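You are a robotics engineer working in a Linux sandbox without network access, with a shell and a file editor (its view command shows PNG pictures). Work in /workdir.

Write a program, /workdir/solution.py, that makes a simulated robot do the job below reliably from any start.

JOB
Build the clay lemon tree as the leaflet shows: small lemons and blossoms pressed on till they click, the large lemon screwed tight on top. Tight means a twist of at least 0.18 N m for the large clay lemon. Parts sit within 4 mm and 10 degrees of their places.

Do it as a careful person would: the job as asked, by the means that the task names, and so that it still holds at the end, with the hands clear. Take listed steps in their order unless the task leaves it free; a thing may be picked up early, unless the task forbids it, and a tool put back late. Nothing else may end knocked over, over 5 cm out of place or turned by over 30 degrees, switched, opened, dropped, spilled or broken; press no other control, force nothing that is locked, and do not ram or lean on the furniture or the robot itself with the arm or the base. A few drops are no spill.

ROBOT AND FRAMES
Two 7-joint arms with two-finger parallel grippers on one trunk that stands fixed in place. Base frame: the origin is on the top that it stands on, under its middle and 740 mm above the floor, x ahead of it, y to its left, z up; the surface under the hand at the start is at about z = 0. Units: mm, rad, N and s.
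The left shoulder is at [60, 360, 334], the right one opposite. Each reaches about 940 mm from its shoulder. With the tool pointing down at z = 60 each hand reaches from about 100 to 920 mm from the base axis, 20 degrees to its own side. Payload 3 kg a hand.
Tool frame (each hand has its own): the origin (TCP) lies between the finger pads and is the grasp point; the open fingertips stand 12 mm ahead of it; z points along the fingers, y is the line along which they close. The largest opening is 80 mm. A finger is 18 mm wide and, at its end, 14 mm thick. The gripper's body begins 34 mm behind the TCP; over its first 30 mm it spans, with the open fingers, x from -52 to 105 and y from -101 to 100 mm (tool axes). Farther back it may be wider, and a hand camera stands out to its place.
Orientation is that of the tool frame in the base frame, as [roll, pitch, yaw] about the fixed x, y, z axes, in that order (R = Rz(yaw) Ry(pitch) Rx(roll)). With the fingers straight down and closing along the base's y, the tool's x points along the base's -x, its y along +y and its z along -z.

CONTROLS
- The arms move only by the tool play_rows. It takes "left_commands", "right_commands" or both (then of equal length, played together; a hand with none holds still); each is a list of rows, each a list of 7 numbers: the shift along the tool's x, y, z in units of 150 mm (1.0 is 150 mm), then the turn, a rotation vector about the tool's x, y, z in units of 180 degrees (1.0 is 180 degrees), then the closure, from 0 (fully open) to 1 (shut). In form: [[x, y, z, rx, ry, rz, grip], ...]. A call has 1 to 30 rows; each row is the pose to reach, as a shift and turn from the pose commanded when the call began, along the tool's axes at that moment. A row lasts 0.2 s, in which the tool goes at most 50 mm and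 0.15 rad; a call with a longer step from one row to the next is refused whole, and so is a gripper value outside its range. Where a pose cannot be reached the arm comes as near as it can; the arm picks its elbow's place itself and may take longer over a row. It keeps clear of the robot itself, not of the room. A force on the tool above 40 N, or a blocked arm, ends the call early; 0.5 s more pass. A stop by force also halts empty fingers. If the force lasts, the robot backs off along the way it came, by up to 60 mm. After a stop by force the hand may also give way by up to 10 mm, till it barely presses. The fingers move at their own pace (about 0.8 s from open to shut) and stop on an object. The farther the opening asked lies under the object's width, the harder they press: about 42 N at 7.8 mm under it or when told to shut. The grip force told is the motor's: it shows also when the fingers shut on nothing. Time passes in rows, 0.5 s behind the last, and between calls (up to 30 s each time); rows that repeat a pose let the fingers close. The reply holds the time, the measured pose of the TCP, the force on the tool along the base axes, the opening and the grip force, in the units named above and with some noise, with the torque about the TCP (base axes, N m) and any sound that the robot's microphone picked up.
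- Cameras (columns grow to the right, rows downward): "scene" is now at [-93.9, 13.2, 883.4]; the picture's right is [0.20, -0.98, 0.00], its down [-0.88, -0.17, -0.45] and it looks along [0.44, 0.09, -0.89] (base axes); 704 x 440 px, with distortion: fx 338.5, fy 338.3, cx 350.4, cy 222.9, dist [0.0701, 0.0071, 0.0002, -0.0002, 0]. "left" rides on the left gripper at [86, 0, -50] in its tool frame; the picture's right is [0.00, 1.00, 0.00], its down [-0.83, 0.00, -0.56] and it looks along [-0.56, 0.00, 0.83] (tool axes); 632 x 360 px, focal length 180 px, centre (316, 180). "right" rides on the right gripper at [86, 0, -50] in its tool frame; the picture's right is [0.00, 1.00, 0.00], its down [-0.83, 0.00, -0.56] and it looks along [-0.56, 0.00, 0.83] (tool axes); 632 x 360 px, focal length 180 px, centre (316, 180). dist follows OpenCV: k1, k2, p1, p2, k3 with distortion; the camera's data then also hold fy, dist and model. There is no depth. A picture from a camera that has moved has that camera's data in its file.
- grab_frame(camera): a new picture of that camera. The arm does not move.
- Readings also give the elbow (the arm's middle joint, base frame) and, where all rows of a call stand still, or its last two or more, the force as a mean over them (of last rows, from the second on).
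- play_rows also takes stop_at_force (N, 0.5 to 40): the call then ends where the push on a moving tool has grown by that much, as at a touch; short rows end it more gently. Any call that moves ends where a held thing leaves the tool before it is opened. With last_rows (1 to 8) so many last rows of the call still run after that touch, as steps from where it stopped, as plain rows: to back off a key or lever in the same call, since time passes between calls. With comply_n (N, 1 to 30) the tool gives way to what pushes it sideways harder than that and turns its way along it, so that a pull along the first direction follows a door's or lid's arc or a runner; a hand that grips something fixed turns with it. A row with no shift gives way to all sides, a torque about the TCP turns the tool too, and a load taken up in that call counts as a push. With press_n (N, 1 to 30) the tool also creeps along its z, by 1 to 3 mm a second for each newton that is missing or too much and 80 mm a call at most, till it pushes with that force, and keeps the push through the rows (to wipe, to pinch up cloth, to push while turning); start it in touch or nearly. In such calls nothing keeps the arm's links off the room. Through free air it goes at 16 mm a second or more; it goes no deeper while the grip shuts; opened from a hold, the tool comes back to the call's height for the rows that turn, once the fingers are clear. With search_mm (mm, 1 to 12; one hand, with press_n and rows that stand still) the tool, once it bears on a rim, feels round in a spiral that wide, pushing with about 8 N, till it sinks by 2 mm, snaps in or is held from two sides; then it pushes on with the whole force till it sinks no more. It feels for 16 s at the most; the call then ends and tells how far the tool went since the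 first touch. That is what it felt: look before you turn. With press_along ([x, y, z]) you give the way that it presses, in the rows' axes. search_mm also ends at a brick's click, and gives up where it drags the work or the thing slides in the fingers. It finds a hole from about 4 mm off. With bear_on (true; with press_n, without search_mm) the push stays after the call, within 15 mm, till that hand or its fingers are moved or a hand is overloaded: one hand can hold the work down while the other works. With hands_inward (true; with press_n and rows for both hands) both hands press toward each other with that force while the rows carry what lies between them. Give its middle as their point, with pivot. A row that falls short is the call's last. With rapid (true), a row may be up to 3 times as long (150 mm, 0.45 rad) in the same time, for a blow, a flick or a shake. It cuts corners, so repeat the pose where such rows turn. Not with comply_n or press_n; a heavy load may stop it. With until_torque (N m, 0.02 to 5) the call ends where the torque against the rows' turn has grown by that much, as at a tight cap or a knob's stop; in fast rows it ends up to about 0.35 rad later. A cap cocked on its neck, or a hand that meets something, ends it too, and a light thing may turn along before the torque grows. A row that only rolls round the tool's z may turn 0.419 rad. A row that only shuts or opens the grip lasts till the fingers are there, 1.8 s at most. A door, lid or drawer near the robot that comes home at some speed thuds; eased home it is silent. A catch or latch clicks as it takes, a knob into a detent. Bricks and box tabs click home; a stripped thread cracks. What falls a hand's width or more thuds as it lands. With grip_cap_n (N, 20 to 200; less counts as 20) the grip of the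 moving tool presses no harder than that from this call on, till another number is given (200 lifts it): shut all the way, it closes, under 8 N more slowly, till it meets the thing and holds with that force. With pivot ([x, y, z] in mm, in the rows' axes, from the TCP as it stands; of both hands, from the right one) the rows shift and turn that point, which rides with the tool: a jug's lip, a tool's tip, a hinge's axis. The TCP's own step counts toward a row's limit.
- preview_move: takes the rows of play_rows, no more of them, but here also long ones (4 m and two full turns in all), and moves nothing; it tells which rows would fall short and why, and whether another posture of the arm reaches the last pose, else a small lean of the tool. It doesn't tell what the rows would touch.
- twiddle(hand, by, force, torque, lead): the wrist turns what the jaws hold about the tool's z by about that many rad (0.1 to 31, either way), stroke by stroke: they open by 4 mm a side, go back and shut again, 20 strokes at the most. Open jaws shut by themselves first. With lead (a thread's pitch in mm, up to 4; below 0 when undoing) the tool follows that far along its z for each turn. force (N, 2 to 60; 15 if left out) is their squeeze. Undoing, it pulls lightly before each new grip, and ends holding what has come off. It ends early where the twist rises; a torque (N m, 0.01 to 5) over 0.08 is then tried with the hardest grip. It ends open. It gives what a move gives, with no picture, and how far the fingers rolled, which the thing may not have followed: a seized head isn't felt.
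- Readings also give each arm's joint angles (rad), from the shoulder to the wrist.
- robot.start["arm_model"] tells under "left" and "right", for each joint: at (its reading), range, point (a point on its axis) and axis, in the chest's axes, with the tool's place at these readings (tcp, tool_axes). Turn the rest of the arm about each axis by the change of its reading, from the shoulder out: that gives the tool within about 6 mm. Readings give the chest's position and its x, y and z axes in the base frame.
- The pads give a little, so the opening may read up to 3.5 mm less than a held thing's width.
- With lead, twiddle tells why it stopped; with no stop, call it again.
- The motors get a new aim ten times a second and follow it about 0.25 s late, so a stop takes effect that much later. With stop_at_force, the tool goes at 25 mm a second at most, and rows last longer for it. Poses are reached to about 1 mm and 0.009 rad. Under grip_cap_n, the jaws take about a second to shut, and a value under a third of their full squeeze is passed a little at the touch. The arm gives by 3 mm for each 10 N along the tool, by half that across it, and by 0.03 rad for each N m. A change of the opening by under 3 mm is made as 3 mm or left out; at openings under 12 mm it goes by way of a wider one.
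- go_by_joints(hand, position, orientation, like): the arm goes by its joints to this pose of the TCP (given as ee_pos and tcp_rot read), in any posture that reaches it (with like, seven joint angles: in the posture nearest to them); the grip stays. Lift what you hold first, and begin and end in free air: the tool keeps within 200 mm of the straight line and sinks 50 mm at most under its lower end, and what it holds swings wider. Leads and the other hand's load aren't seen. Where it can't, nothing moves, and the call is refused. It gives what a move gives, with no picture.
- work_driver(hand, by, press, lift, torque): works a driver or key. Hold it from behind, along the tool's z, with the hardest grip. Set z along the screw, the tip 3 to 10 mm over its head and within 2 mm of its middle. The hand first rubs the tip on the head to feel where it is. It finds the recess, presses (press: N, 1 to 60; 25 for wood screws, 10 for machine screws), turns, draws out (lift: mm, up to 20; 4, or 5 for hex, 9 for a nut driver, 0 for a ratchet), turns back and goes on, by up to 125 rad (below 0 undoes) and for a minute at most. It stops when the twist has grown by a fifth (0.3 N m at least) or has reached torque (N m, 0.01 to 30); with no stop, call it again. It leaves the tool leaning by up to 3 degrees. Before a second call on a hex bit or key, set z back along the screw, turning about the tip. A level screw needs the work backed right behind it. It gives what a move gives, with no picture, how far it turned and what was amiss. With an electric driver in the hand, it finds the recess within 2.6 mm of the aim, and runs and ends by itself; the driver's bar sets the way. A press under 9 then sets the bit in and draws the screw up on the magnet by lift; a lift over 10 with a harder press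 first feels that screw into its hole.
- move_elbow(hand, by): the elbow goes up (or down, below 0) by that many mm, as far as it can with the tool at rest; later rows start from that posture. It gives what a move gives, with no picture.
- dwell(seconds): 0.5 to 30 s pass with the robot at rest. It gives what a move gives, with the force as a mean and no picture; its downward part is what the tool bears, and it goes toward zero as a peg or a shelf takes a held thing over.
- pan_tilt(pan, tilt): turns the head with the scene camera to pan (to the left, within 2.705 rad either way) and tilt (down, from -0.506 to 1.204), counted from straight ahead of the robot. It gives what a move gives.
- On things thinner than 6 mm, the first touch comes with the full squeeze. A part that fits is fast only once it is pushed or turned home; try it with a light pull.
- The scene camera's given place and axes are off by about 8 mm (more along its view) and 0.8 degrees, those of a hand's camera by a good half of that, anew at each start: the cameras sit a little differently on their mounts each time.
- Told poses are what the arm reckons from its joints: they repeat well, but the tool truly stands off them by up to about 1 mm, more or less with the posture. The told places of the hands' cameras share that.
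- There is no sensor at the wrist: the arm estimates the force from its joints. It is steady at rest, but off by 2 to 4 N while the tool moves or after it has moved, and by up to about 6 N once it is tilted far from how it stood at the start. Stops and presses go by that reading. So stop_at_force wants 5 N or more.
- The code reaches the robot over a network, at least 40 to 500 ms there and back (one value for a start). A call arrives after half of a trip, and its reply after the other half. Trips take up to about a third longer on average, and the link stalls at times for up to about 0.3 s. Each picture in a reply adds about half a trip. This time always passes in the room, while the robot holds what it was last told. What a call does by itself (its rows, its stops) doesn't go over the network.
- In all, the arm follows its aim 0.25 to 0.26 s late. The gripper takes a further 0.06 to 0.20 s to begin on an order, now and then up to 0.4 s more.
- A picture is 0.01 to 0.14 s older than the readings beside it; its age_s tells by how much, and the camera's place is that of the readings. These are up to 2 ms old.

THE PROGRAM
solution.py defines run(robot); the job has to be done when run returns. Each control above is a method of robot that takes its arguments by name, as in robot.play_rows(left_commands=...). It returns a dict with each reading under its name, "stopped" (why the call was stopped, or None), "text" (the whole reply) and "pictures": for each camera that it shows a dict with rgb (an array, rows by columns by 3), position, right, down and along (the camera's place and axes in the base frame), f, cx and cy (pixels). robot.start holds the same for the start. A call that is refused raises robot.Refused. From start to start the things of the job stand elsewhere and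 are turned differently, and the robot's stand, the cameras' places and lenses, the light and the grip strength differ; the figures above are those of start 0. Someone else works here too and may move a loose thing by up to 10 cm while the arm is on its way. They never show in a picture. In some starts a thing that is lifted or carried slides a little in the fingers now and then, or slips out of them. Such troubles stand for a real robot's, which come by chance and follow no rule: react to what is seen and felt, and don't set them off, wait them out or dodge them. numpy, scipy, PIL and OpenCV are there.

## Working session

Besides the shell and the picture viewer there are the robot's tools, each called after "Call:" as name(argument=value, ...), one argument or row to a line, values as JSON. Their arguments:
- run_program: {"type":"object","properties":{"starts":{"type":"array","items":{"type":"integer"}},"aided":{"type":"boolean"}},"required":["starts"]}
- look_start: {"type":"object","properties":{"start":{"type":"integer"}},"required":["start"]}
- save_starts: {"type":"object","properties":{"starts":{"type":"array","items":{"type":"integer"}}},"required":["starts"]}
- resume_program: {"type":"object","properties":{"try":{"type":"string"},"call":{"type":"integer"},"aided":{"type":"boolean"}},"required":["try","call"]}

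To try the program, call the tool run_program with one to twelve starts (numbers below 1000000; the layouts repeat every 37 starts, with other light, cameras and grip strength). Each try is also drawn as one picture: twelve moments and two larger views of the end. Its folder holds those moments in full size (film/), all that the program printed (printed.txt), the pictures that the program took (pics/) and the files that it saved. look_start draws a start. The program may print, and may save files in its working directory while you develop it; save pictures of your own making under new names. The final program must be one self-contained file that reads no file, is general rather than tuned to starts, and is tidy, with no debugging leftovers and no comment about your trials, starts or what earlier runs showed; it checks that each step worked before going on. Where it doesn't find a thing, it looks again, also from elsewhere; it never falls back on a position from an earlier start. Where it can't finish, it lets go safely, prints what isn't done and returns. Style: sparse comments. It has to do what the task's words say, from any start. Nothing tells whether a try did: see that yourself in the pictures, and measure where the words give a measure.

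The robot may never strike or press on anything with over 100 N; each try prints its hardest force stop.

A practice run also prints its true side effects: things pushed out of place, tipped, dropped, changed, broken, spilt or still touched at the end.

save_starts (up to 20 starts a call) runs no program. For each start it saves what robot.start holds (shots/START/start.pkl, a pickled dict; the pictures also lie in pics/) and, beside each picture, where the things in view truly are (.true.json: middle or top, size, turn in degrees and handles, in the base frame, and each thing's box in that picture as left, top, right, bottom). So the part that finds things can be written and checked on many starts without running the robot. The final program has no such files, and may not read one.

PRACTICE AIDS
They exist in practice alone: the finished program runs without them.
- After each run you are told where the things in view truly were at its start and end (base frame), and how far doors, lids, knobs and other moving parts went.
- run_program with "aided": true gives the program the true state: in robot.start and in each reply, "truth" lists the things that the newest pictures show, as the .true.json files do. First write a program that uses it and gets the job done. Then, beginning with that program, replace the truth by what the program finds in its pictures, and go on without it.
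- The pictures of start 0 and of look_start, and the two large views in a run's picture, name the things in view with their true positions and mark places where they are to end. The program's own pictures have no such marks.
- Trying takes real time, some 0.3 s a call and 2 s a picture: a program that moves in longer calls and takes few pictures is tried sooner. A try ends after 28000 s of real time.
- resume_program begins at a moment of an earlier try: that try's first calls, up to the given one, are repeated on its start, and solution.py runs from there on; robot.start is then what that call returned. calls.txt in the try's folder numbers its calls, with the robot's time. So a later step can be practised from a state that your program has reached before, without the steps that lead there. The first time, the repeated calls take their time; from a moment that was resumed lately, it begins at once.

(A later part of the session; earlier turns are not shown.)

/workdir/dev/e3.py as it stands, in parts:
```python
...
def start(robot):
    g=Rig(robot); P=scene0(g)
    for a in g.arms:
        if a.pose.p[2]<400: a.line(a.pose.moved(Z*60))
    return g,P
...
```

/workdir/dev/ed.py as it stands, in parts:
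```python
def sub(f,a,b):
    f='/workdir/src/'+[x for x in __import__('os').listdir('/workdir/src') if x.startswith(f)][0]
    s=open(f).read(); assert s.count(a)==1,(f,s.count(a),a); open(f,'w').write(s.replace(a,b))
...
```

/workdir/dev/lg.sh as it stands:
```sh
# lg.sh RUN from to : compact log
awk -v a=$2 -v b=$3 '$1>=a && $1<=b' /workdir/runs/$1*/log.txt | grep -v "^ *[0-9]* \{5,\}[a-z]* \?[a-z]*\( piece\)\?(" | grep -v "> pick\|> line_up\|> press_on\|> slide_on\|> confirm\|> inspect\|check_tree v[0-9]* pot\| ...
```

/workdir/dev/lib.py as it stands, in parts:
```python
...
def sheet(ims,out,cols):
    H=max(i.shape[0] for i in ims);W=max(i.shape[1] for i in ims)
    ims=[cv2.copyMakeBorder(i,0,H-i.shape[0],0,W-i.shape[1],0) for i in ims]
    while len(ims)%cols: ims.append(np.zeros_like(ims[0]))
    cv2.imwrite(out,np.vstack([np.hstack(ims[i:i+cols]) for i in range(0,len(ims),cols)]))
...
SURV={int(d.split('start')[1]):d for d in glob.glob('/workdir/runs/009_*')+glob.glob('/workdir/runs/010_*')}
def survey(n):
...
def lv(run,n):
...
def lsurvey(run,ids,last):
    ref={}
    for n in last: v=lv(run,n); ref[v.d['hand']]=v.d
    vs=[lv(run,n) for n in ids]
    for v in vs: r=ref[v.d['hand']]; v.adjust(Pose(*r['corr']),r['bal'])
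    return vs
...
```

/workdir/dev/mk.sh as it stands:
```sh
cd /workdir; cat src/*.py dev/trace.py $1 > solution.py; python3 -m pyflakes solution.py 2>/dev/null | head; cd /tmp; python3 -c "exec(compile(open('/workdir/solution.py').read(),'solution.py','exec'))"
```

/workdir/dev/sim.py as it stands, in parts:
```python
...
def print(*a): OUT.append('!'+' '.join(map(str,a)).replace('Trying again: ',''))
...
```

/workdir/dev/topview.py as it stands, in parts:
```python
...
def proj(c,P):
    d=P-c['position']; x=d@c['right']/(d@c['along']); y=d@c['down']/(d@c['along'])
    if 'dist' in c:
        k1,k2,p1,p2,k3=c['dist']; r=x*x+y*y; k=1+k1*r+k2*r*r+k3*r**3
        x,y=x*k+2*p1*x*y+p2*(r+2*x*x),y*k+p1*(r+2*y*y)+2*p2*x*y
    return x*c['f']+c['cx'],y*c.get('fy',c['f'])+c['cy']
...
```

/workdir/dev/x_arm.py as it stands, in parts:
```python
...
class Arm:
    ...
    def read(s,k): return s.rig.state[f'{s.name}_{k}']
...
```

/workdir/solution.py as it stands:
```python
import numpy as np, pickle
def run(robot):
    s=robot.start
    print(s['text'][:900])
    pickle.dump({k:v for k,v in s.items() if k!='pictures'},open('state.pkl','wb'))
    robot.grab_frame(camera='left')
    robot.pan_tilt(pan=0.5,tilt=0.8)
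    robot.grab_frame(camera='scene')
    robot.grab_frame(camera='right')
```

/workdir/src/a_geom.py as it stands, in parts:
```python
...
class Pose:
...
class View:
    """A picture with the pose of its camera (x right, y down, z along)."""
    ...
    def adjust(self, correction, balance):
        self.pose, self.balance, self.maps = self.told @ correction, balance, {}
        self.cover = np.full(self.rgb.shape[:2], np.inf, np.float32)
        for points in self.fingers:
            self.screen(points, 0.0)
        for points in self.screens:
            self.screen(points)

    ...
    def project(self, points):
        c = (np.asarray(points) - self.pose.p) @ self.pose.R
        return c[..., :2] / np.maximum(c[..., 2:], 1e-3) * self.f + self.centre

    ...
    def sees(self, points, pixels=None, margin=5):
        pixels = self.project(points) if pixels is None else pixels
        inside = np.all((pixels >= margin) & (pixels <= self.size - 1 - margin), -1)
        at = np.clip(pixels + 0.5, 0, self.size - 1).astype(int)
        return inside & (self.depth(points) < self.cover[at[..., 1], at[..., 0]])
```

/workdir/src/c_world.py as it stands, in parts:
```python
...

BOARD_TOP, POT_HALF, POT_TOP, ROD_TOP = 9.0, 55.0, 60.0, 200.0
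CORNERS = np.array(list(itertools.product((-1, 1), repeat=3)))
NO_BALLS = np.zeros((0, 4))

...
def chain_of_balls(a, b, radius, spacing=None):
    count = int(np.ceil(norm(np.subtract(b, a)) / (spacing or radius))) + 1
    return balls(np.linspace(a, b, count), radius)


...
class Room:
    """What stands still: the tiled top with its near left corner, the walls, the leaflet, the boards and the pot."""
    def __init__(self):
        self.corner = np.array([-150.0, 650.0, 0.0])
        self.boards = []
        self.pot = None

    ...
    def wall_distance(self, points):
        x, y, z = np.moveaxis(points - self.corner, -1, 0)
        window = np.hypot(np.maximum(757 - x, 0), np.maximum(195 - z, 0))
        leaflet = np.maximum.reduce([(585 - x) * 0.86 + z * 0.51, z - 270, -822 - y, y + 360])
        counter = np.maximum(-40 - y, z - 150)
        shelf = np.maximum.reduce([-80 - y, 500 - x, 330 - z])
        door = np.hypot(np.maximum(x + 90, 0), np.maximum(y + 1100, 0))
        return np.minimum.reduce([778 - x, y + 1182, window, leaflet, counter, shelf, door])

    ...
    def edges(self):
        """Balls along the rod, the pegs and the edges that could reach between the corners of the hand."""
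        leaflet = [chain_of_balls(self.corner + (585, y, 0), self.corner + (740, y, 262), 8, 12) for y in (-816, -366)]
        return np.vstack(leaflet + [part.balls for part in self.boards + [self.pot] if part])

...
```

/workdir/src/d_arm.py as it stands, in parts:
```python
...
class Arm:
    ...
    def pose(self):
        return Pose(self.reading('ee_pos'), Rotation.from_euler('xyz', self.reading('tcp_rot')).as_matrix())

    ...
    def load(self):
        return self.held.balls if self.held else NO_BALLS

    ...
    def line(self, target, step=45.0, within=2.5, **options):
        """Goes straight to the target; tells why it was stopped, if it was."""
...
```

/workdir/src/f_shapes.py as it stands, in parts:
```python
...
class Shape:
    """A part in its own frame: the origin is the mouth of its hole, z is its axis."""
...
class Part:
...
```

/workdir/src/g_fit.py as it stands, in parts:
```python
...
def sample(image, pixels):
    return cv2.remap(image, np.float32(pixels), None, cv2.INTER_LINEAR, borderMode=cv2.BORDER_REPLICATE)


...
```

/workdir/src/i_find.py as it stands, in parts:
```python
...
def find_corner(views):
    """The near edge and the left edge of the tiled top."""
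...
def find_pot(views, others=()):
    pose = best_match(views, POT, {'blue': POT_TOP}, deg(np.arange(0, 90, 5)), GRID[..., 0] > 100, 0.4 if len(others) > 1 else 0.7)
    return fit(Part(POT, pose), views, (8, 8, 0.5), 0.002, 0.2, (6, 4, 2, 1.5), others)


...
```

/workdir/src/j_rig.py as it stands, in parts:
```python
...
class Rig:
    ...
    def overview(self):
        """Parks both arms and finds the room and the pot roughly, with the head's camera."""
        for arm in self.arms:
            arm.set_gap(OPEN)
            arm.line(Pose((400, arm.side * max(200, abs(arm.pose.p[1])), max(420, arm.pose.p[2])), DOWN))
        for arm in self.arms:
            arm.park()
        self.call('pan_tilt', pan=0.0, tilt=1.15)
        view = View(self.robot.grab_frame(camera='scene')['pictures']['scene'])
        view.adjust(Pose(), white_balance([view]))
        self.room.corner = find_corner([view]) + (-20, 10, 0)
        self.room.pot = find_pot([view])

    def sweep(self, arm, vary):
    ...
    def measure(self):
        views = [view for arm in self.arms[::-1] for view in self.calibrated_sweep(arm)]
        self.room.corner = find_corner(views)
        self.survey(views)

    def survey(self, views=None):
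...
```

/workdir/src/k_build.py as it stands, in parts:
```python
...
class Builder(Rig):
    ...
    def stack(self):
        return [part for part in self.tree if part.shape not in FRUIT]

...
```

```bash
cd /workdir; cat dev/topview.py; cat src/i_find.py; ls shots/0 shots/0/pics; python3 -c "
import json;d=json.load(open('shots/12/pics/000_scene.true.json'));print(d.keys());print(d['things'][0])"
```

```text
import cv2,sys,numpy as np,pickle
def proj(c,P):
    d=P-c['position']; x=d@c['right']/(d@c['along']); y=d@c['down']/(d@c['along'])
    if 'dist' in c:
        k1,k2,p1,p2,k3=c['dist']; r=x*x+y*y; k=1+k1*r+k2*r*r+k3*r**3
        x,y=x*k+2*p1*x*y+p2*(r+2*x*x),y*k+p1*(r+2*y*y)+2*p2*x*y
    return x*c['f']+c['cx'],y*c.get('fy',c['f'])+c['cy']
ims=[]
for s in map(int,sys.argv[2:]):
    c=pickle.load(open(f'shots/{s}/start.pkl','rb'))['pictures']['scene']
    X,Y=np.meshgrid(np.arange(600,-40,-2.5),np.arange(540,-560,-2.5),indexing='ij')
    u,v=proj(c,np.stack([X,Y,X*0+15],-1))
    im=cv2.remap(c['rgb'],u.astype('f4'),v.astype('f4'),cv2.INTER_CUBIC)[...,::-1].copy()
    cv2.putText(im,str(s),(3,14),0,0.55,(0,0,255),2); ims.append(im)
while len(ims)%3: ims.append(ims[0]*0)
cv2.imwrite(sys.argv[1],np.vstack([np.hstack(ims[i:i+3]) for i in range(0,len(ims),3)]))

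# ---------------------------------------------------------------- finding things

CELL = 3.0
GRID = np.stack(np.meshgrid(np.arange(-180, 690, CELL), np.arange(-690, 690, CELL), [0.0], indexing='ij'), -1)[:, :, 0]


def white_balance(views):
    """Gains that make the tiles of the table grey."""
    spots = GRID[75:215:3, 90:370:3]
    rgb = np.vstack([sample(cv2.blur(v.smooth, (3, 3)), v.project(spots))[v.sees(spots)] for v in views]) + 1
    tints = np.log(rgb / rgb[:, 1:2])
    mode = np.array([np.percentile(tints[:, 0], 35), 0, np.percentile(tints[:, 2], 65)])
    for width in np.linspace(0.08, 0.03, 12):
        mode = np.average(tints, 0, np.exp(-0.5 * (norm(tints - mode) / width) ** 2) + 1e-12)
    return np.exp(-mode)


def disc(radius):
    return cv2.getStructuringElement(cv2.MORPH_ELLIPSE, (2 * radius + 1,) * 2)


def mosaic(views, colour, z, inset=False, votes=0.7):
    """What that share of the views agree on at the cells of the plane z: the colour, or the mm to its nearest edge."""
    points, layers = GRID + Z * z, []
    for view in views:
        pixels = view.project(points)
        if inset:
            if (colour, inset) not in view.maps:
                mask = cv2.morphologyEx(np.uint8(colour_map(view, colour) > 0.4), cv2.MORPH_CLOSE, disc(1))
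                view.maps[colour, inset] = cv2.distanceTransform(np.uint8(ndimage.binary_fill_holes(mask)), cv2.DIST_L2, 5)
            layer = sample(view.maps[colour, inset], pixels) * view.depth(points) / view.f
        else:
            layer = sample(colour_map(view, colour), pixels)
        layers.append(np.where(view.sees(points, pixels), layer, np.inf))
    layers = np.sort(layers, 0)
    count = np.isfinite(layers).sum(0)
    rank = np.clip(count * (1 - votes), 0, len(views) - 1).astype(int)
    return np.float32(np.where(count >= min(2, len(views)), np.take_along_axis(layers, rank[None], 0)[0], 0))


def find_corner(views):
    """The near edge and the left edge of the tiled top."""
    tiles = mosaic(views, 'steel', 0.0) - 0.5
    x, y = GRID[:, 0, 0], GRID[0, :, 1]
    across = tiles[x < 100][:, (np.abs(y) > 90) & (np.abs(y) < 240)].mean(1)
    along = tiles[(x > 250) & (x < 550)][:, y > 330].mean(0)
    return np.array([x[np.cumsum(across).argmin()], y[y > 330][np.cumsum(along).argmax()], 0.0])


def best_match(views, shape, heights, yaws, allowed=True, votes=0.7):
    """The level pose at which the shape, seen from above, best matches the mosaics of these colours."""
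    half = int(norm(shape.half[:2]) / CELL) + 3
    layers = {colour: mosaic(views, colour, z, votes=votes) * allowed for colour, z in heights.items()}
    best = -np.inf, None
    for yaw in yaws:
        canvas = np.full((2 * half + 1,) * 2, -1, np.int16)
        for index, (_, points) in enumerate(shape.pieces):
            cv2.fillConvexPoly(canvas, cv2.convexHull(np.int32((spun(points, yaw)[:, 1::-1] / CELL + half) * 8)), index, shift=3)
        colours = np.array([colour for colour, _ in shape.pieces] + [''])[canvas]
        score = 0
        for colour, layer in layers.items():
            wanted = np.uint8(colours == colour)
            score = score + cv2.filter2D(np.float32(layer), -1, 1.5 * wanted - 0.5 * cv2.dilate(wanted, disc(3)), borderType=cv2.BORDER_CONSTANT)
        if score.max() > best[0]:
            best = score.max(), Pose(GRID[np.unravel_index(score.argmax(), score.shape)], turn(Z * yaw))
    return best[1]


def find_pot(views, others=()):
    pose = best_match(views, POT, {'blue': POT_TOP}, deg(np.arange(0, 90, 5)), GRID[..., 0] > 100, 0.4 if len(others) > 1 else 0.7)
    return fit(Part(POT, pose), views, (8, 8, 0.5), 0.002, 0.2, (6, 4, 2, 1.5), others)


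def find_boards(views, room):
    found = []
    for shape, side in zip(BOARDS, (1, -1)):
        allowed = (side * (GRID[..., 1] - room.corner[1] + 600) > 0) & (room.wall_distance(GRID + Z * BOARD_TOP) > 0)
        pose = best_match(views, shape, {'wood': BOARD_TOP}, deg(np.arange(-32, 33, 2)), allowed)
        found.append(fit(Part(shape, pose), views, (6, 6, 0.2), 0.001, 0.05, (6, 4, 3)))
    return found


def rest_pose(shape, spot, tilt, bearing, share=0.5):
    """The part with that share of its height over the spot and its lowest point at the spot's height."""
    R = turn(Z * bearing) @ turn(Y * deg(tilt))
    return Pose(spot - R[:, 2] * shape.height * share * (X + Y) - Z * (shape.points @ R[2]).min(), R)


def nearby(part, others):
    return [other for other in others if norm(other.centre - part.centre) < 40 + part.shape.half.max() + other.shape.half.max()]


def end_vote(part, view):
    """How well the view bears out which end of a lemon has the nub and which the hole; below zero it speaks against."""
    shape, vote = part.shape, 0.0
    if shape not in (LEMON, BIG_LEMON) or not view.sees(part.pose @ (Z * [[0], [shape.waist], [shape.height]])).all():
        return vote
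    skin = np.median(sample(view.smooth, view.project(part.pose @ lathe([(8, shape.waist + k) for k in (-10, 0, 10)]))[None])[..., 1])
    for sign, pose in ((1, part.pose), (-1, part.flipped.pose)):
        nub, hole = (view.project(pose @ lathe(rings, sides=12))[None] for rings in ([(1.2, shape.height - 2)], [(1.5, 0), (3, 0)]))
        facing = unit(part.centre - view.pose.p) @ pose.axis
        dark = ramp(np.percentile(sample(view.smooth, hole)[..., 1], 15) / skin, 0.75, 0.5)
        yellow = sample(colour_map(view, 'yellow'), nub).mean()
        vote += sign * (ramp(abs(facing), 0.6, 0.35) * (yellow - 0.5) + ramp(facing, 0.33, 0.6) * (2 * dark - 1))
    return vote


def identify(shape, spot, views, others=(), guesses=(), share=0.47):
    """The best fit among the ways in which the shape may rest on that spot."""
    guesses = list(guesses)
    for tilt in shape.tilts:
        if tilt % 180:
            bearings = np.arange(4 if tilt == 90 else 8) * np.pi / 4
        else:
            bearings = deg([0, 24, 48] if shape is BLOSSOM else [0])
        guesses += [rest_pose(shape, spot, tilt, bearing, share) for bearing in bearings]
    views = sorted((v for v in views if v.sees(spot + Z * 15)), key=lambda v: norm(v.pose.p - spot))[:7]
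    others = nearby(Part(shape, guesses[0]), others)
    rough = sorted((fit(Part(shape, pose), views[:4], (6, 6, 2), 0.25, 0.5, (7, 4), others) for pose in guesses), key=lambda p: -p.score)
    best = max((fit(part, views, (4, 4, 1.5), 0.2, 0.5, (3, 2, 1.5), others) for part in rough[:4]), key=lambda p: p.score)
    if best.lies and sum(end_vote(best, view) for view in views) < 0:
        return fit(best.flipped, views, (3, 3, 1.5), 0.2, 0.5, (3, 2, 1.5), others)
    return best


def settle(part, views, room, others):
    """The part resting flat on the table or a board, if it looks much the same that way."""
    shape, axis = part.shape, part.pose.axis
    tilt = deg(min(shape.tilts, key=lambda t: abs(deg(t) - part.tilt)))
    R = swing(axis, unit(axis * (X + Y)) * np.sin(tilt) + Z * np.cos(tilt)) @ part.pose.R
    lowest = (shape.points @ R[2]).min()
    pose = Pose((part.centre - R[:, 2] * shape.waist) * (X + Y) + Z * (room.floor(part.centre) - lowest), R)
    flat = fit(Part(shape, pose), views, (3, 3, 0.15), (0.2 if 0 < tilt < 3 else 0.002, 0.002), 0.2, (3, 2, 1.5), others)
    return flat if flat.score > part.score - 0.06 and angle(flat.pose.axis, axis) < 0.25 else part


# Colour, its heights, share of the views that show it, least radius, shapes, and where on them it lies.
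SIGNS = [('yellow', (16, 24, 31), 0.7, 7.0, (LEMON, BIG_LEMON), 0.45), ('brown', (10, 20), 0.7, 4.0, TRUNKS, 0.5),
         ('bright', (12, 20, 29), 0.7, 4.5, (BLOSSOM,), 0.9), ('green', (8, 16), 0.3, 3.2, (BLOSSOM,), 0.25)]


def overlap(a, b):
    return ball_gaps(a.balls[None, :, :3], a.balls[:, 3], b.balls)[0] < -7


def find_parts(views, room, wanted, known=()):
    """The known parts and the further ones that the views show, as many of each shape as are wanted."""
    found = list(known)

    def lacking(shape):
        return wanted[shape] - sum(part.shape is shape for part in found)

    x, y = GRID[..., 0], np.abs(GRID[..., 1]) - 360
    free = (room.distance(GRID + Z * 20) > 6) & (np.hypot(x - 60, y) > 72) & ((x > 92) | (np.abs(y) > 95))
    free &= (np.hypot(x - 10, y + 360) > 55) & (x > room.corner[0] + 12)
    for shape in (BIG_BRANCH, SMALL_BRANCH):
        if lacking(shape):
            pose = best_match(views, shape, {'green': 10, 'yellow': 18}, deg(np.arange(0, 90, 5)), free)
            branch = fit(Part(shape, pose.moved(Z * room.floor(pose.p))), views, (6, 6, 5), 0.1, 0.2, (7, 5, 3, 2, 1.5))
            if branch.score > 0.25:
                found.append(branch)
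    taken = np.vstack([part.balls for part in found] + [balls(Z * 1e3, 0)])
    candidates = []
    for colour, heights, votes, least, shapes, share in SIGNS:
        shapes = [shape for shape in shapes if lacking(shape)]
        if not shapes:
            continue
        strength = cv2.GaussianBlur(np.max([mosaic(views, colour, z, True, votes) for z in heights], 0), (0, 0), 0.7)
        peaks = free & (strength > least) & (strength < 4 * least) & (strength == cv2.dilate(strength, disc(4)))
        spots = [GRID[peaks][i] for i in np.argsort(-strength[peaks])]
        spots = [spot for spot in spots if (norm(taken[:, :2] - spot[:2]) - taken[:, 3]).min() > 5]
        for spot in spots[:sum(map(lacking, shapes)) + 6]:
            candidates += [identify(shape, spot + Z * room.floor(spot), views, share=share) for shape in shapes]
    for part in sorted(candidates, key=lambda p: -p.score):
        if lacking(part.shape) and part.score > 0.28 and not any(overlap(part, p) for p in found):
            found.append(part)
    return found
shots/0:
pics
start.pkl

shots/0/pics:
000_left.json
000_left.png
000_left.true.json
000_right.json
000_right.png
000_right.true.json
000_scene.json
000_scene.png
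000_scene.true.json
dict_keys(['time_s', 'things'])
{'name': 'majolica pot', 'centre': [329.0, 46.0, 100.0], 'size': [110.0, 110.0, 200.0], 'yaw': 168.0, 'tilt': 0, 'foot_top_z': [0.0, 200.0], 'box': [328, 180, 375, 235]}
```

```bash
cd /workdir; cat > dev/leafview.py <<'E'
import cv2,sys,numpy as np,pickle
exec(open('dev/topview.py').read().split('ims=[]')[0])
ims=[]
for s in map(int,sys.argv[2:]):
    c=pickle.load(open(f'shots/{s}/start.pkl','rb'))['pictures']['scene']
    off=np.array((50,-125) if s in(13,19,20,25,26,34) else (-50,0) if s==28 else (0,0),float)
    S,Yy=np.meshgrid(np.arange(400,-100,-4.),np.arange(800,-640,-4.),indexing='ij')
    Xx=500+off[0]+np.where(S>0,S*0.523,S); Zz=np.maximum(S,0)*0.853
    u,v=proj(c,np.stack([Xx,Yy+off[1],Zz],-1))
    im=cv2.remap(c['rgb'],u.astype('f4'),v.astype('f4'),cv2.INTER_CUBIC)[...,::-1].copy()
    for y in(-166,284): cv2.line(im,(int((800-y)/4),0),(int((800-y)/4),14),(0,0,255),1); cv2.line(im,(int((800-y)/4),100),(int((800-y)/4),110),(0,0,255),1)
    cv2.putText(im,str(s),(3,14),0,0.55,(0,0,255),2); ims.append(im)
while len(ims)%4: ims.append(ims[0]*0)
cv2.imwrite(sys.argv[1],np.vstack([np.hstack(ims[i:i+4]) for i in range(0,len(ims),4)]))
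E
python3 dev/leafview.py /tmp/m.png $(seq 0 36) && echo ok
```

```text
ok
```

View /tmp/m.png

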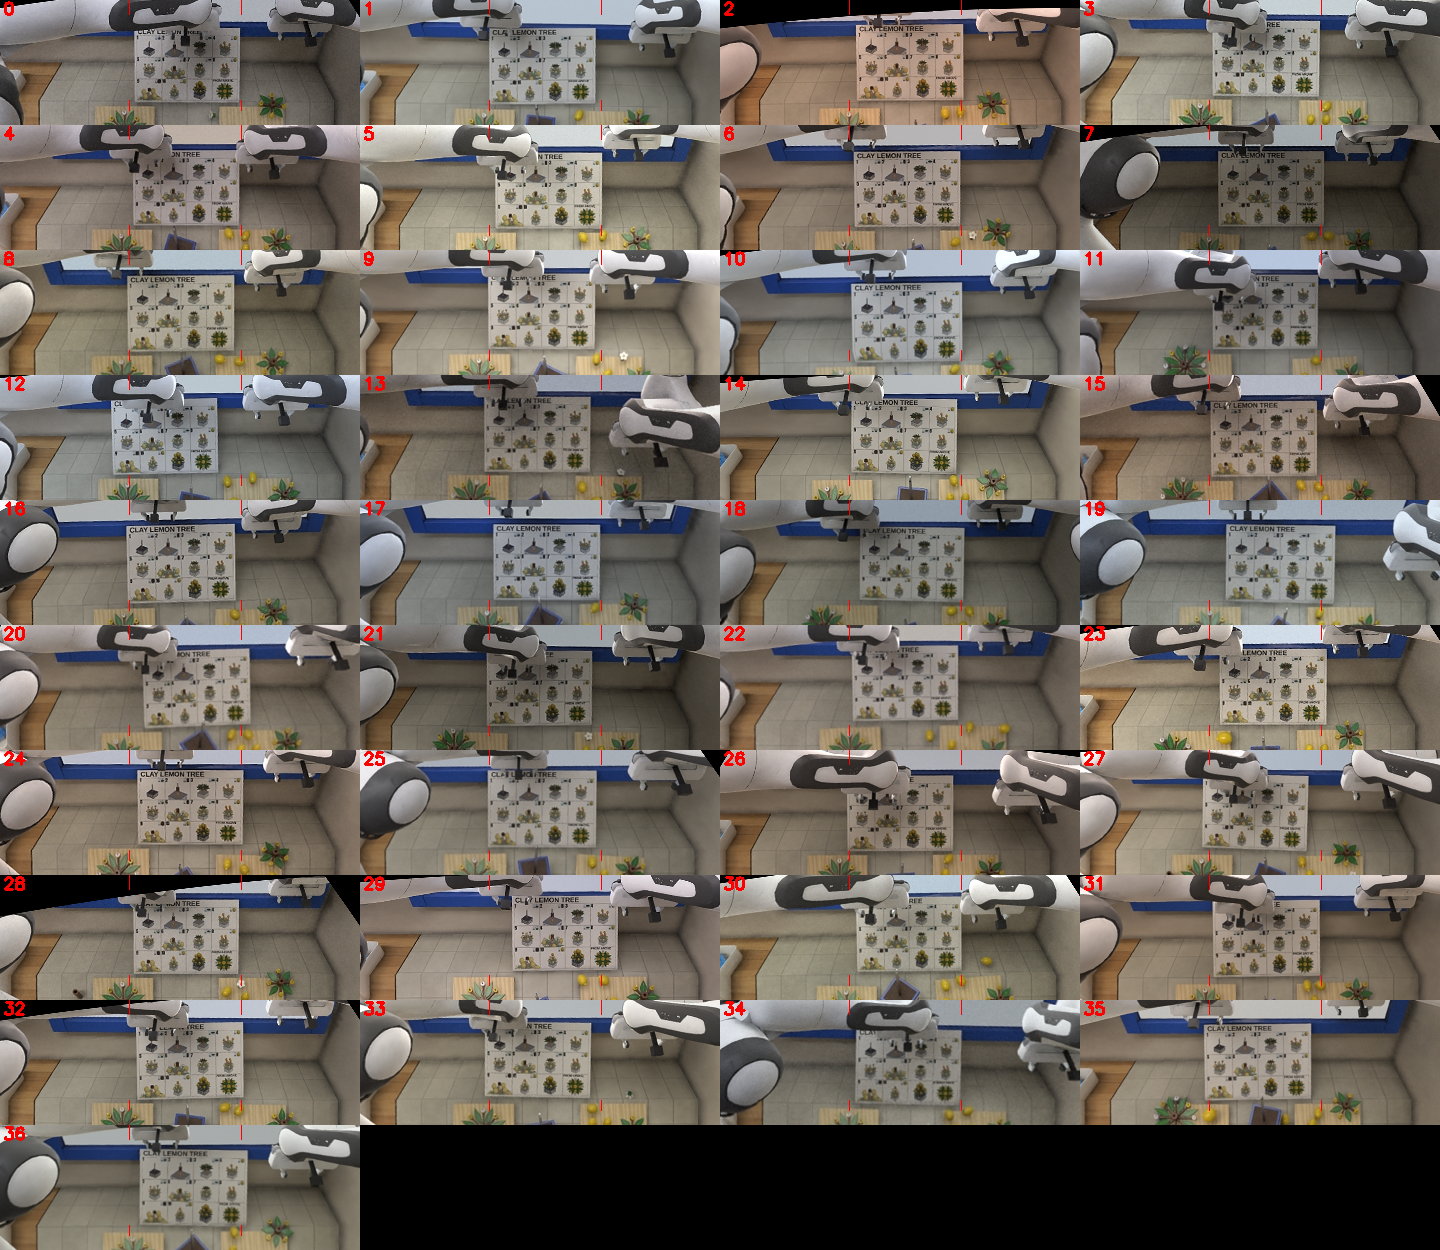

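```bash
cd /workdir; sh dev/mk.sh; ls -d runs/*/v | tr '\n' ' '; cat > dev/t_leaf0.py <<'E'
exec(open('/workdir/dev/lib.py').read())
run=sys.argv[1]
vs=lsurvey(run,range(12),[12,13,14,15,16,17,18,19,20,21,22,23,24,25,26,27])
S,Yy=np.meshgrid(np.arange(400,-100,-3.),np.arange(600,-450,-3.),indexing='ij')
P=np.stack([500+np.where(S>0,S*0.523,S),Yy,np.maximum(S,0)*0.853],-1)
ims=[]
for v in vs:
    im=sample(v.smooth,v.project(P))*v.sees(P)[...,None]; ims.append(np.uint8(im[...,::-1]).copy())
sheet(ims,'/tmp/m.png',4)
E
python3 dev/t_leaf0.py runs/028_start12 && echo ok
```

```text
runs/022_start0/v runs/023_start0/v runs/024_start0/v runs/025_start0/v runs/026_start0/v runs/026_start3/v runs/028_start1/v runs/028_start10/v runs/028_start12/v runs/028_start15/v runs/028_start2/v runs/028_start4/v Traceback (most recent call last):
  File "/workdir/dev/t_leaf0.py", line 3, in <module>
    vs=lsurvey(run,range(12),[12,13,14,15,16,17,18,19,20,21,22,23,24,25,26,27])
  File "<string>", line 62, in lsurvey
KeyError: 'left'
```

```bash
cd /workdir; cat >> dev/lib.py <<'E'
def first_survey(run):
    import re
    last=int(re.search(r'< survey v(\d+)',open(run+'/log.txt').read()).group(1)); ck=pickle.load(open(run+'/ck1.pkl','rb'))
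    vs=[lv(run,n) for n in range(last+1)]
    for v in vs: p,R,b=ck['arms'][v.d['hand']=='right']; v.adjust(Pose(p,R),b)
    return vs,ck
E
sed -i 's/^vs=lsurvey.*/vs,ck=first_survey(run)/' dev/t_leaf0.py; python3 dev/t_leaf0.py runs/028_start12 && echo ok
```

```text
ok
```

View /tmp/m.png

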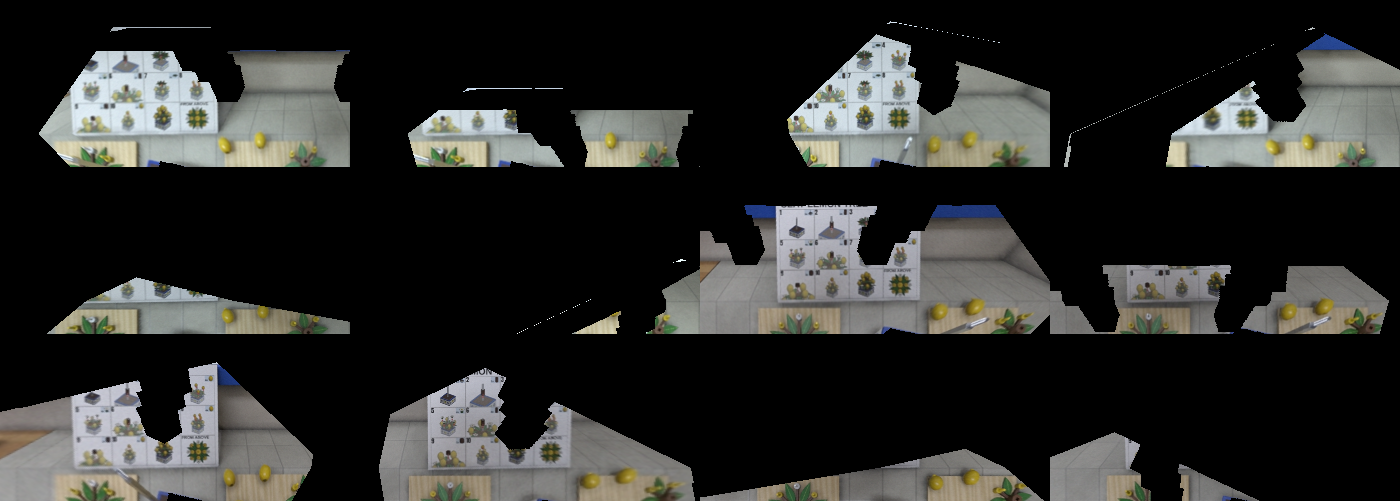

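```bash
cd /workdir; cat dev/ed.py; cat > /tmp/e.py <<'E'
exec(open('/workdir/dev/ed.py').read())
sub('c_',"BOARD_TOP, POT_HALF, POT_TOP, ROD_TOP = 9.0, 55.0, 60.0, 200.0\n","BOARD_TOP, POT_HALF, POT_TOP, ROD_TOP = 9.0, 55.0, 60.0, 200.0\nLEAFLET_HALF = 218.0\n")
sub('c_',"        self.boards = []\n","        self.leaflet = 0.0\n        self.boards = []\n")
sub('c_',"z - 270, -822 - y, y + 360])","z - 270, np.abs(points[..., 1] - self.leaflet) - LEAFLET_HALF - 10])")
sub('c_',"""        leaflet = [chain_of_balls(self.corner + (585, y, 0), self.corner + (740, y, 262), 8, 12) for y in (-816, -366)]
""","""        foot = self.corner * X + (585, self.leaflet, 0)
        leaflet = [chain_of_balls(foot + Y * y, foot + (155, y, 262), 10, 12) for y in (-LEAFLET_HALF, LEAFLET_HALF)]
""")
sub('i_',"def best_match(",'''def find_leaflet(views, room):
    """Where the leaflet's middle is along the wall, from the steps in brightness at its two sides."""
    y, z = np.meshgrid(GRID[0, :, 1], np.arange(15, 180, 8))
    points, steps = np.stack([room.corner[0] + 602 + 0.61 * z, y, z], -1), 0
    for view in views:
        light, seen = np.log(sample(view.smooth, view.project(points))[..., 2] + 5), view.sees(points)
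        steps += (np.clip(light[:, 4:] - light[:, :-4], -0.2, 0.2) * (seen[:, 4:] & seen[:, :-4])).sum(0)
    steps, width = ndimage.gaussian_filter1d(steps, 2), round(2 * LEAFLET_HALF / CELL)
    return y[0, 2 + np.argmax(steps[:-width] - steps[width:])] + LEAFLET_HALF


def best_match(''')
sub('j_',"        self.room.pot = find_pot([view])\n","        self.room.leaflet, self.room.pot = find_leaflet([view], self.room), find_pot([view])\n")
sub('j_',"        self.room.corner = find_corner(views)\n","        self.room.corner = find_corner(views)\n        self.room.leaflet = find_leaflet(views, self.room)\n")
E
python3 /tmp/e.py; cat > dev/t_leaf.py <<'E'
exec(open('/workdir/dev/lib.py').read())
out=[]
for n in range(37):
    v=View(pickle.load(open(f'shots/{n}/start.pkl','rb'))['pictures']['scene']); r=Room()
    off=np.array((50,-125,0) if n in(13,19,20,25,26,34) else (-50,0,0) if n==28 else (0,0,0),float); r.corner=np.array([-102,650,0.])+off+(-20,10,0)
    out.append(f'{n}:{find_leaflet([v],r)-off[1]:.0f}')
print(' '.join(out))
ims=[]
def go(name,vs):
    r=Room(); r.corner=find_corner(vs); r.leaflet=find_leaflet(vs,r)
    sh=Shape('l',[('white',np.array([(z*0.61,y,z) for z in(3,255) for y in(-218,218)],float))],NO_BALLS)
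    f=fit(Part(sh,Pose((r.corner[0]+602,r.leaflet,0))),vs,(10,10,.1),.01,.05,(12,8,5,3))
    print(name,r.corner,r.leaflet,'rel',r.leaflet-r.corner[1]+650,'fit',(f.pose.p-(r.corner[0],0,0)).round(),np.degrees(f.pose.yaw).round(1),round(f.score,2))
for run in sorted(glob.glob('runs/02[68]*')): go(run,first_survey(run)[0])
for n in SURV: go(n,survey(n))
E
python3 dev/t_leaf.py
```

```text
def sub(f,a,b):
    f='/workdir/src/'+[x for x in __import__('os').listdir('/workdir/src') if x.startswith(f)][0]
    s=open(f).read(); assert s.count(a)==1,(f,s.count(a),a); open(f,'w').write(s.replace(a,b))
def between(f,a,b,new):
    f='/workdir/src/'+[x for x in __import__('os').listdir('/workdir/src') if x.startswith(f)][0]
    s=open(f).read(); assert s.count(a)==1,(f,s.count(a),a); i=s.index(a); j=s.index(b,i+1) if b else len(s); open(f,'w').write(s[:i]+new+s[j:])
0:-232 1:-211 2:44 3:59 4:-229 5:-238 6:-232 7:-244 8:80 9:77 10:53 11:-223 12:149 13:100 14:-217 15:-217 16:74 17:-229 18:-244 19:1 20:16 21:-202 22:-223 23:32 24:50 25:73 26:-200 27:-181 28:-223 29:-10 30:-235 31:56 32:-241 33:98 34:-230 35:92 36:26
runs/026_start0 [-105.  651.    0.] 56.0 rel 55.0 fit [597.  60.  -0.] -1.0 0.58
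runs/026_start3 [-105.  651.    0.] 56.0 rel 55.0 fit [595.  60.  -0.] -0.8 0.6
runs/028_start1 [-102.  648.    0.] 68.0 rel 70.0 fit [602.  68.  -0.] 1.0 0.58
runs/028_start10 [-153.  651.    0.] 56.0 rel 55.0 fit [594.  60.  -0.] -0.7 0.56
runs/028_start12 [-102.  651.    0.] 161.0 rel 160.0 fit [596. 162.  -0.] 0.3 0.65
runs/028_start15 [-102.  648.    0.] 62.0 rel 64.0 fit [595.  66.  -0.] -1.0 0.57
runs/028_start2 [-105.  648.    0.] 47.0 rel 49.0 fit [602.  42.  -0.] -0.2 0.55
runs/028_start4 [-105.  651.    0.] 56.0 rel 55.0 fit [596.  60.  -0.] -0.7 0.59
34 [-54. 501.   0.] -82.0 rel 67.0 fit [604. -89.  -0.] 0.9 0.64
28 [-153.  651.    0.] 53.0 rel 52.0 fit [594.  46.  -0.] 0.6 0.55
2 [-105.  648.    0.] 47.0 rel 49.0 fit [603.  42.  -0.] -0.2 0.56
32 [-102.  651.    0.] 47.0 rel 46.0 fit [598.  44.  -0.] 1.4 0.55
7 [-105.  648.    0.] 44.0 rel 46.0 fit [601.  49.  -0.] -0.9 0.59
27 [-102.  648.    0.] 95.0 rel 97.0 fit [602.  93.  -0.] -0.7 0.54
15 [-102.  648.    0.] 62.0 rel 64.0 fit [595.  66.  -0.] -0.7 0.6
35 [-105.  648.    0.] 71.0 rel 73.0 fit [599.  73.  -0.] 0.0 0.59
1 [-102.  648.    0.] 68.0 rel 70.0 fit [602.  68.  -0.] 1.1 0.58
```

```bash
cd /workdir; cat > /tmp/e.py <<'E'
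exec(open('/workdir/dev/ed.py').read())
sub('c_',"        self.leaflet = 0.0\n","        self.leaflet = (-600.0, 600.0)\n")
sub('c_',"LEAFLET_HALF = 218.0\n","LEAFLET_WIDTH = 436.0\n")
sub('c_',"z - 270, np.abs(points[..., 1] - self.leaflet) - LEAFLET_HALF - 10])","z - 270, self.leaflet[0] - points[..., 1], points[..., 1] - self.leaflet[1]]) - 3")
sub('c_',"[(585 - x) * 0.86","[(588 - x) * 0.86")
sub('c_',"""        foot = self.corner * X + (585, self.leaflet, 0)
        leaflet = [chain_of_balls(foot + Y * y, foot + (155, y, 262), 10, 12) for y in (-LEAFLET_HALF, LEAFLET_HALF)]
""","""        leaflet = [chain_of_balls(self.corner * X + (590, y, 0), self.corner * X + (750, y, 262), 12) for y in self.leaflet]
""")
sub('i_','''"""Where the leaflet's middle is along the wall, from the steps in brightness at its two sides."""''','''"""Where the two sides of the leaflet are along the wall, from the steps in brightness there."""''')
sub('i_',"""round(2 * LEAFLET_HALF / CELL)
    return y[0, 2 + np.argmax(steps[:-width] - steps[width:])] + LEAFLET_HALF
""","""round(LEAFLET_WIDTH / CELL)
    right = y[0, 2 + np.argmax(np.minimum(steps[:-width], -steps[width:]))]
    return right - 6, right + LEAFLET_WIDTH + 6
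""")
sub('j_',"        self.room.leaflet, self.room.pot = find_leaflet([view], self.room), find_pot([view])\n","        self.room.pot = find_pot([view])\n")
E
python3 /tmp/e.py; cat > dev/t_leaf.py <<'E'
exec(open('/workdir/dev/lib.py').read())
def go(name,vs):
    r=Room(); r.corner=find_corner(vs); print(name,np.mean(find_leaflet(vs,r)),end=' | ')
for run in sorted(glob.glob('runs/02[68]*')): go(run[9:],first_survey(run)[0])
for n in SURV: go(n,survey(n))
E
python3 dev/t_leaf.py; echo; sh dev/lg.sh 028_start15 690 800 200 | grep -v genexpr
```

```text
start0 53.0 | start3 53.0 | start1 65.0 | start10 50.0 | start12 158.0 | start15 62.0 | start2 47.0 | start4 53.0 | 34 -82.0 | 28 53.0 | 2 47.0 | 32 38.0 | 7 44.0 | 27 98.0 | 15 59.0 | 35 68.0 | 1 65.0 | 
 691 truth held err(-0.8 0.3 -2.2) dtilt 1
 691 fit hold v118 short trunk(366.3 36.8 224.1) t0 s0.30 d (0.2 -0.0 0.2) rot (0.0 0.3 0.0)
 691 fit hold v118 short trunk(369.5 36.4 221.8) t4 s0.60 d (3.9 -0.4 -2.1) rot (0.6 3.7 1.1)
 693 . r {saf: 6} (362.1 37.5 196.6) F (-0 0 -0) gap 21.4 touch
 694 . r {press_n: 9, search_mm: 4} (364.0 36.5 181.8) F (5 4 7) gap 21.4 went: [0.4, -1.0, -1.4]
 699 fit confirm v119 short trunk(365.7 36.7 167.1) t2 s0.51 d (-0.1 -0.2 0.2) rot (0.5 -1.8 0.2)
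 699 > add large lemon 18
 707 < inspect v121 large lemon(189.5 210.1 27.6) t85 s0.71 
 710 approach opt[right c3.9 (204 187 30) z(-0.13 0.42 -0.90) g58 lean60] 
 712 fit pick v122 large lemon(189.6 210.2 26.5) t84 s0.71 d (0.0 0.2 -0.4) rot (-0.9 -1.2 -0.1)
 713 . r {saf: 8} (204.6 187.2 30.6) F (-0 1 1) gap 57.9
 714 . r {grip_cap_n: 25} (204.6 187.2 30.6) F (-0 1 1) gap 41.4
 715 ! pick Trouble(the large lemon did not come up)
 715 ! add Trouble(the large lemon did not come up)
 715 > free_hands
 716 . r {saf: 15} (198.1 183.6 101.2) F (0 0 -2) gap 0.0
 716 > survey
 759 fit locate_pot v134 pot(365.9 36.1 -0.4) t0 s0.65 d (0.4 -0.7 0.8) rot (0.0 -0.1 -0.0)
 759 < survey v134 (-102.0 648.0 0.0) pot(365.9 36.1 -0.4) t0 s0.65 [(-1.8 -1.9 1.6), (0.6 0.8 0.3)]
 759 > add large lemon 18
 770 < inspect v136 large lemon(124.9 19.0 25.7) t98 s0.72 
 776 approach opt[right c7.6 (152 19 22) z(-0.39 -0.13 -0.91) g58 lean75] 
 778 fit pick v137 large lemon(125.1 19.1 25.9) t99 s0.71 d (0.1 0.2 -0.1) rot (0.2 0.7 0.2)
 779 . r {saf: 8} (153.1 19.1 22.0) F (1 -1 0) gap 57.6
 780 . r {grip_cap_n: 25} (153.1 19.1 21.9) F (1 -1 0) gap 41.4
 782 POSTURE right (1.34 0.35 -0.13 1.75 0.12 2.49 -2.65) (1.23 0.27 0.02 2.35 0.42 1.12 -2.41)
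 782 . go_by_joints r (128.2 36.1 112.8) F (1 -1 2) gap 29.1 stopped (right hand): the held thing left the tool
 782 ! line_up Trouble(move stopped: stopped (right hand): the held thing left the tool; the commanded pose is now the measured one)
 782 ! slide_on Trouble(move stopped: stopped (right hand): the held thing left the tool; the commanded pose is now the measured one)
 782 ! add Trouble(move stopped: stopped (right hand): the held thing left the tool; the commanded pose is now the measured one)
 782 > free_hands
 782 > survey
```

```bash
cd /workdir; awk '$1>=782' runs/028_start15/log.txt | grep -v genexpr | cut -c1-210 | head -30; grep -h "left the tool\|did not come up\|slipped" runs/02*/log.txt | cut -c1-140; grep -H "fit check_hold" runs/02[68]*/log.txt | python3 -c "
import sys,re
for l in sys.stdin:
    m=re.search(r's(\d\.\d+) d \(([-\d. ]+)\) ray ([-\d.]+) rot \(([-\d. ]+)\)',l); d=[float(x) for x in m.group(2).split()]; r=[float(x) for x in m.group(4).split()]
    if sum(x*x for x in d)>2.2**2 and float(m.group(1))>.3: print(l.split('/')[1],' '.join(l.split()[1:])[:150])
"
```

```text
 782    POSTURE right (1.34 0.35 -0.13 1.75 0.12 2.49 -2.65) (1.23 0.27 0.02 2.35 0.42 1.12 -2.41)
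 782    . go_by_joints r  (128.2 36.1 112.8) F (1 -1 2) gap 29.1 stopped (right hand): the held thing left the tool
 782   ! line_up Trouble('move stopped: stopped (right hand): the held thing left the tool; the commanded pose is now the measured one')
 782  ! slide_on Trouble('move stopped: stopped (right hand): the held thing left the tool; the commanded pose is now the measured one')
 782 ! add Trouble('move stopped: stopped (right hand): the held thing left the tool; the commanded pose is now the measured one')
 782 > free_hands
 782 > survey
 825 fit locate_pot v149 pot(365.8 36.2 -0.3) t0 h57 y39.3 s0.65 d (-0.0 0.0 0.1) ray -0.1 rot (0.0 0.0 -0.1)
 825 < survey v149 (-102.0 648.0 0.0) pot(365.8 36.2 -0.3) t0 h57 y39.3 s0.65 ['(-1.8 -1.9 1.6)', '(0.6 0.8 0.3)']
 825     large lemon(-27.1 -80.2 16.8) t82 h21 y76.9 s0.53
 825     board(328.5 302.3 -0.7) t0 h78 y-0.0 s0.57
 825     board(327.4 -207.5 0.1) t0 h91 y-0.1 s0.69
 825 > add large lemon 18
 825  > inspect large lemon(-27.1 -80.2 16.8) t82 h21 y76.9 s0.53
 826  approach opt[right c11.5 (-29 -88 87) z(0.37 0.21 -0.91) x(0.8 0.5 0.4) g80] FAILED
 826 ! add Trouble('the large lemon is not where it was')
 826 > free_hands
 470    . go_by_joints l  (392.0 -213.5 189.9) F (0 -1 1) gap 6.5 stopped (left hand): the held thing left the tool
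 470   ! line_up Trouble('move stopped: stopped (left hand): the held thing left the tool; the commanded pose is now the measured one')
 470  ! slide_on Trouble('move stopped: stopped (left hand): the held thing left the tool; the commanded pose is now the measured one')
 470 ! add Trouble('move stopped: stopped (left hand): the held thing left the tool; the commanded pose is now the measured one')
 715   . play_rows r {'stop_at_force': 25} (198.4 183.7 76.6) F (2 0 -0) gap 11.7 stopped in row 4 (right hand): the held thing left the too
 715  ! pick Trouble('the large lemon did not come up')
 715 ! add Trouble('the large lemon did not come up')
 782    . go_by_joints r  (128.2 36.1 112.8) F (1 -1 2) gap 29.1 stopped (right hand): the held thing left the tool
 782   ! line_up Trouble('move stopped: stopped (right hand): the held thing left the tool; the commanded pose is now the measured one')
 782  ! slide_on Trouble('move stopped: stopped (right hand): the held thing left the tool; the commanded pose is now the measured one')
 782 ! add Trouble('move stopped: stopped (right hand): the held thing left the tool; the commanded pose is now the measured one')
026_start0 99 fit check_hold v20 blossom(288.0 -405.1 54.7) t13 h180 y-160.6 s0.45 d (0.6 -0.0 3.5) ray -3.5 rot (-1.1 -0.8 3.8)
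026_start0 154 fit check_hold v28 small lemon(418.7 -130.7 75.6) t89 h-80 y5.3 s0.57 d (1.5 -2.6 1.5) ray 1.1 rot (-1.0 -0.2 9.6)
026_start0 406 fit check_hold v73 blossom(277.4 -19.5 152.2) t5 h-147 y-59.1 s0.43 d (-1.8 1.1 1.3) ray -2.4 rot (-0.3 -4.0 1.2)
026_start0 542 fit check_hold v95 long trunk piece(278.4 54.8 231.8) t6 h-25 y-49.3 s0.44 d (-4.8 2.1 6.3) ray -7.5 rot (2.1 5.0 -0.2)
026_start0 600 fit check_hold v105 small lemon(289.0 100.9 202.3) t1 h-128 y-119.7 s0.46 d (0.6 1.8 -1.9) ray -2.7 rot (3.2 -0.6 0.3)
026_start0 677 fit check_hold v114 small lemon(330.3 48.6 209.2) t4 h27 y-134.8 s0.59 d (0.1 -1.0 4.6) ray -4.5 rot (-2.2 1.1 0.4)
026_start0 787 fit check_hold v129 small lemon(240.8 52.1 204.8) t4 h-124 y-135.0 s0.36 d (1.6 1.9 0.1) ray -2.5 rot (2.8 0.8 0.1)
026_start0 791 fit check_hold v130 small lemon(236.2 58.3 204.3) t2 h-26 y-148.5 s0.37 d (1.4 1.7 0.2) ray -2.0 rot (1.2 4.7 1.4)
026_start3 106 fit check_hold v20 blossom(465.0 -389.8 56.5) t10 h-92 y-90.8 s0.47 d (-0.6 -0.9 4.6) ray -4.6 rot (-2.1 -0.2 -0.6)
026_start3 134 fit check_hold v24 large lemon(164.0 119.2 72.5) t98 h85 y-93.0 s0.39 d (0.8 -1.4 -2.4) ray 0.8 rot (-8.1 -0.1 -4.4)
026_start3 311 fit check_hold v53 blossom(351.2 -24.6 153.4) t5 h24 y-4.2 s0.43 d (2.3 2.7 3.2) ray -4.7 rot (-4.1 3.5 10.8)
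026_start3 380 fit check_hold v65 blossom(252.4 11.4 150.7) t7 h-170 y74.3 s0.34 d (-1.5 1.7 0.8) ray -2.3 rot (0.3 -4.7 -1.0)
026_start3 415 fit check_hold v70 blossom(285.0 106.7 149.5) t8 h143 y133.4 s0.49 d (-3.6 0.6 -0.5) ray -2.9 rot (-2.2 -5.1 -1.6)
026_start3 632 fit check_hold v112 small lemon(302.4 84.4 205.4) t2 h136 y-119.6 s0.47 d (1.0 1.9 0.6) ray -2.2 rot (0.9 -0.6 0.7)
026_start3 672 fit check_hold v119 small lemon(344.5 -278.5 78.8) t94 h-89 y163.9 s0.60 d (0.0 0.0 2.8) ray -2.8 rot (4.0 -1.8 0.5)
026_start3 762 fit check_hold v133 large lemon(319.8 42.8 229.1) t10 h-112 y-109.9 s0.46 d (-0.5 -2.2 3.7) ray -3.0 rot (9.6 -4.0 0.2)
026_start3 767 fit check_hold v134 large lemon(362.8 309.7 74.7) t83 h-127 y-149.3 s0.53 d (-0.4 1.2 -2.0) ray 1.4 rot (-3.8 7.3 7.5)
028_start1 102 fit check_hold v22 small lemon(344.5 -240.9 72.1) t90 h-135 y63.7 s0.42 d (-1.0 -1.5 -2.6) ray 2.8 rot (0.4 -0.3 0.0)
028_start12 68 fit check_hold v15 long trunk piece(331.6 47.1 227.4) t6 h-133 y47.8 s0.41 d (0.6 -0.2 3.0) ray -2.9 rot (4.5 -4.1 0.2)
028_start12 182 fit check_hold v36 small lemon(392.6 84.9 146.1) t3 h34 y60.1 s0.36 d (3.9 1.6 -4.4) ray 6.0 rot (0.0 -0.1 0.1)
028_start12 244 fit check_hold v46 small lemon(292.9 103.0 146.1) t3 h123 y104.9 s0.37 d (2.7 -1.3 -4.0) ray 4.9 rot (-0.2 -0.1 0.0)
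028_start12 282 fit check_hold v51 blossom(403.0 31.6 151.5) t3 h-7 y44.9 s0.43 d (1.5 1.7 1.3) ray -2.6 rot (-0.2 0.3 -0.1)
028_start12 312 fit check_hold v56 blossom(317.2 -25.5 149.0) t3 h-84 y-14.4 s0.46 d (3.2 1.3 -1.3) ray -2.2 rot (-0.1 0.6 0.3)
028_start15 320 fit check_hold v54 blossom(304.4 -9.3 151.8) t3 h-144 y89.9 s0.37 d (-3.5 0.8 2.4) ray -4.3 rot (-0.0 -0.3 0.1)
028_start15 668 fit check_hold v114 short trunk piece(344.8 360.4 60.9) t18 h133 y134.7 s0.72 d (-2.0 2.0 -0.8) ray 2.9 rot (-2.4 -1.8 -0.2)
028_start15 691 fit check_hold v118 short trunk piece(369.5 36.4 221.8) t4 h-8 y-64.5 s0.60 d (3.9 -0.4 -2.1) ray 4.5 rot (0.6 3.7 1.1)
028_start2 106 fit check_hold v22 small lemon(434.9 -403.6 61.6) t90 h135 y-129.6 s0.42 d (-1.0 1.8 -4.1) ray 4.3 rot (-0.2 -0.0 -0.0)
028_start2 132 fit check_hold v26 small lemon(344.5 -419.0 62.3) t90 h135 y-44.8 s0.41 d (-0.9 1.3 -3.7) ray 3.8 rot (-0.2 -0.1 0.0)
028_start2 375 fit check_hold v72 small lemon(248.0 59.3 150.3) t3 h152 y59.8 s0.34 d (1.4 1.7 0.1) ray 2.2 rot (-0.0 -0.0 -0.2)
028_start4 289 fit check_hold v59 small lemon(298.2 48.0 148.5) t3 h-152 y59.9 s0.39 d (1.7 1.7 -2.1) ray 2.8 rot (0.0 -0.0 -0.0)
```

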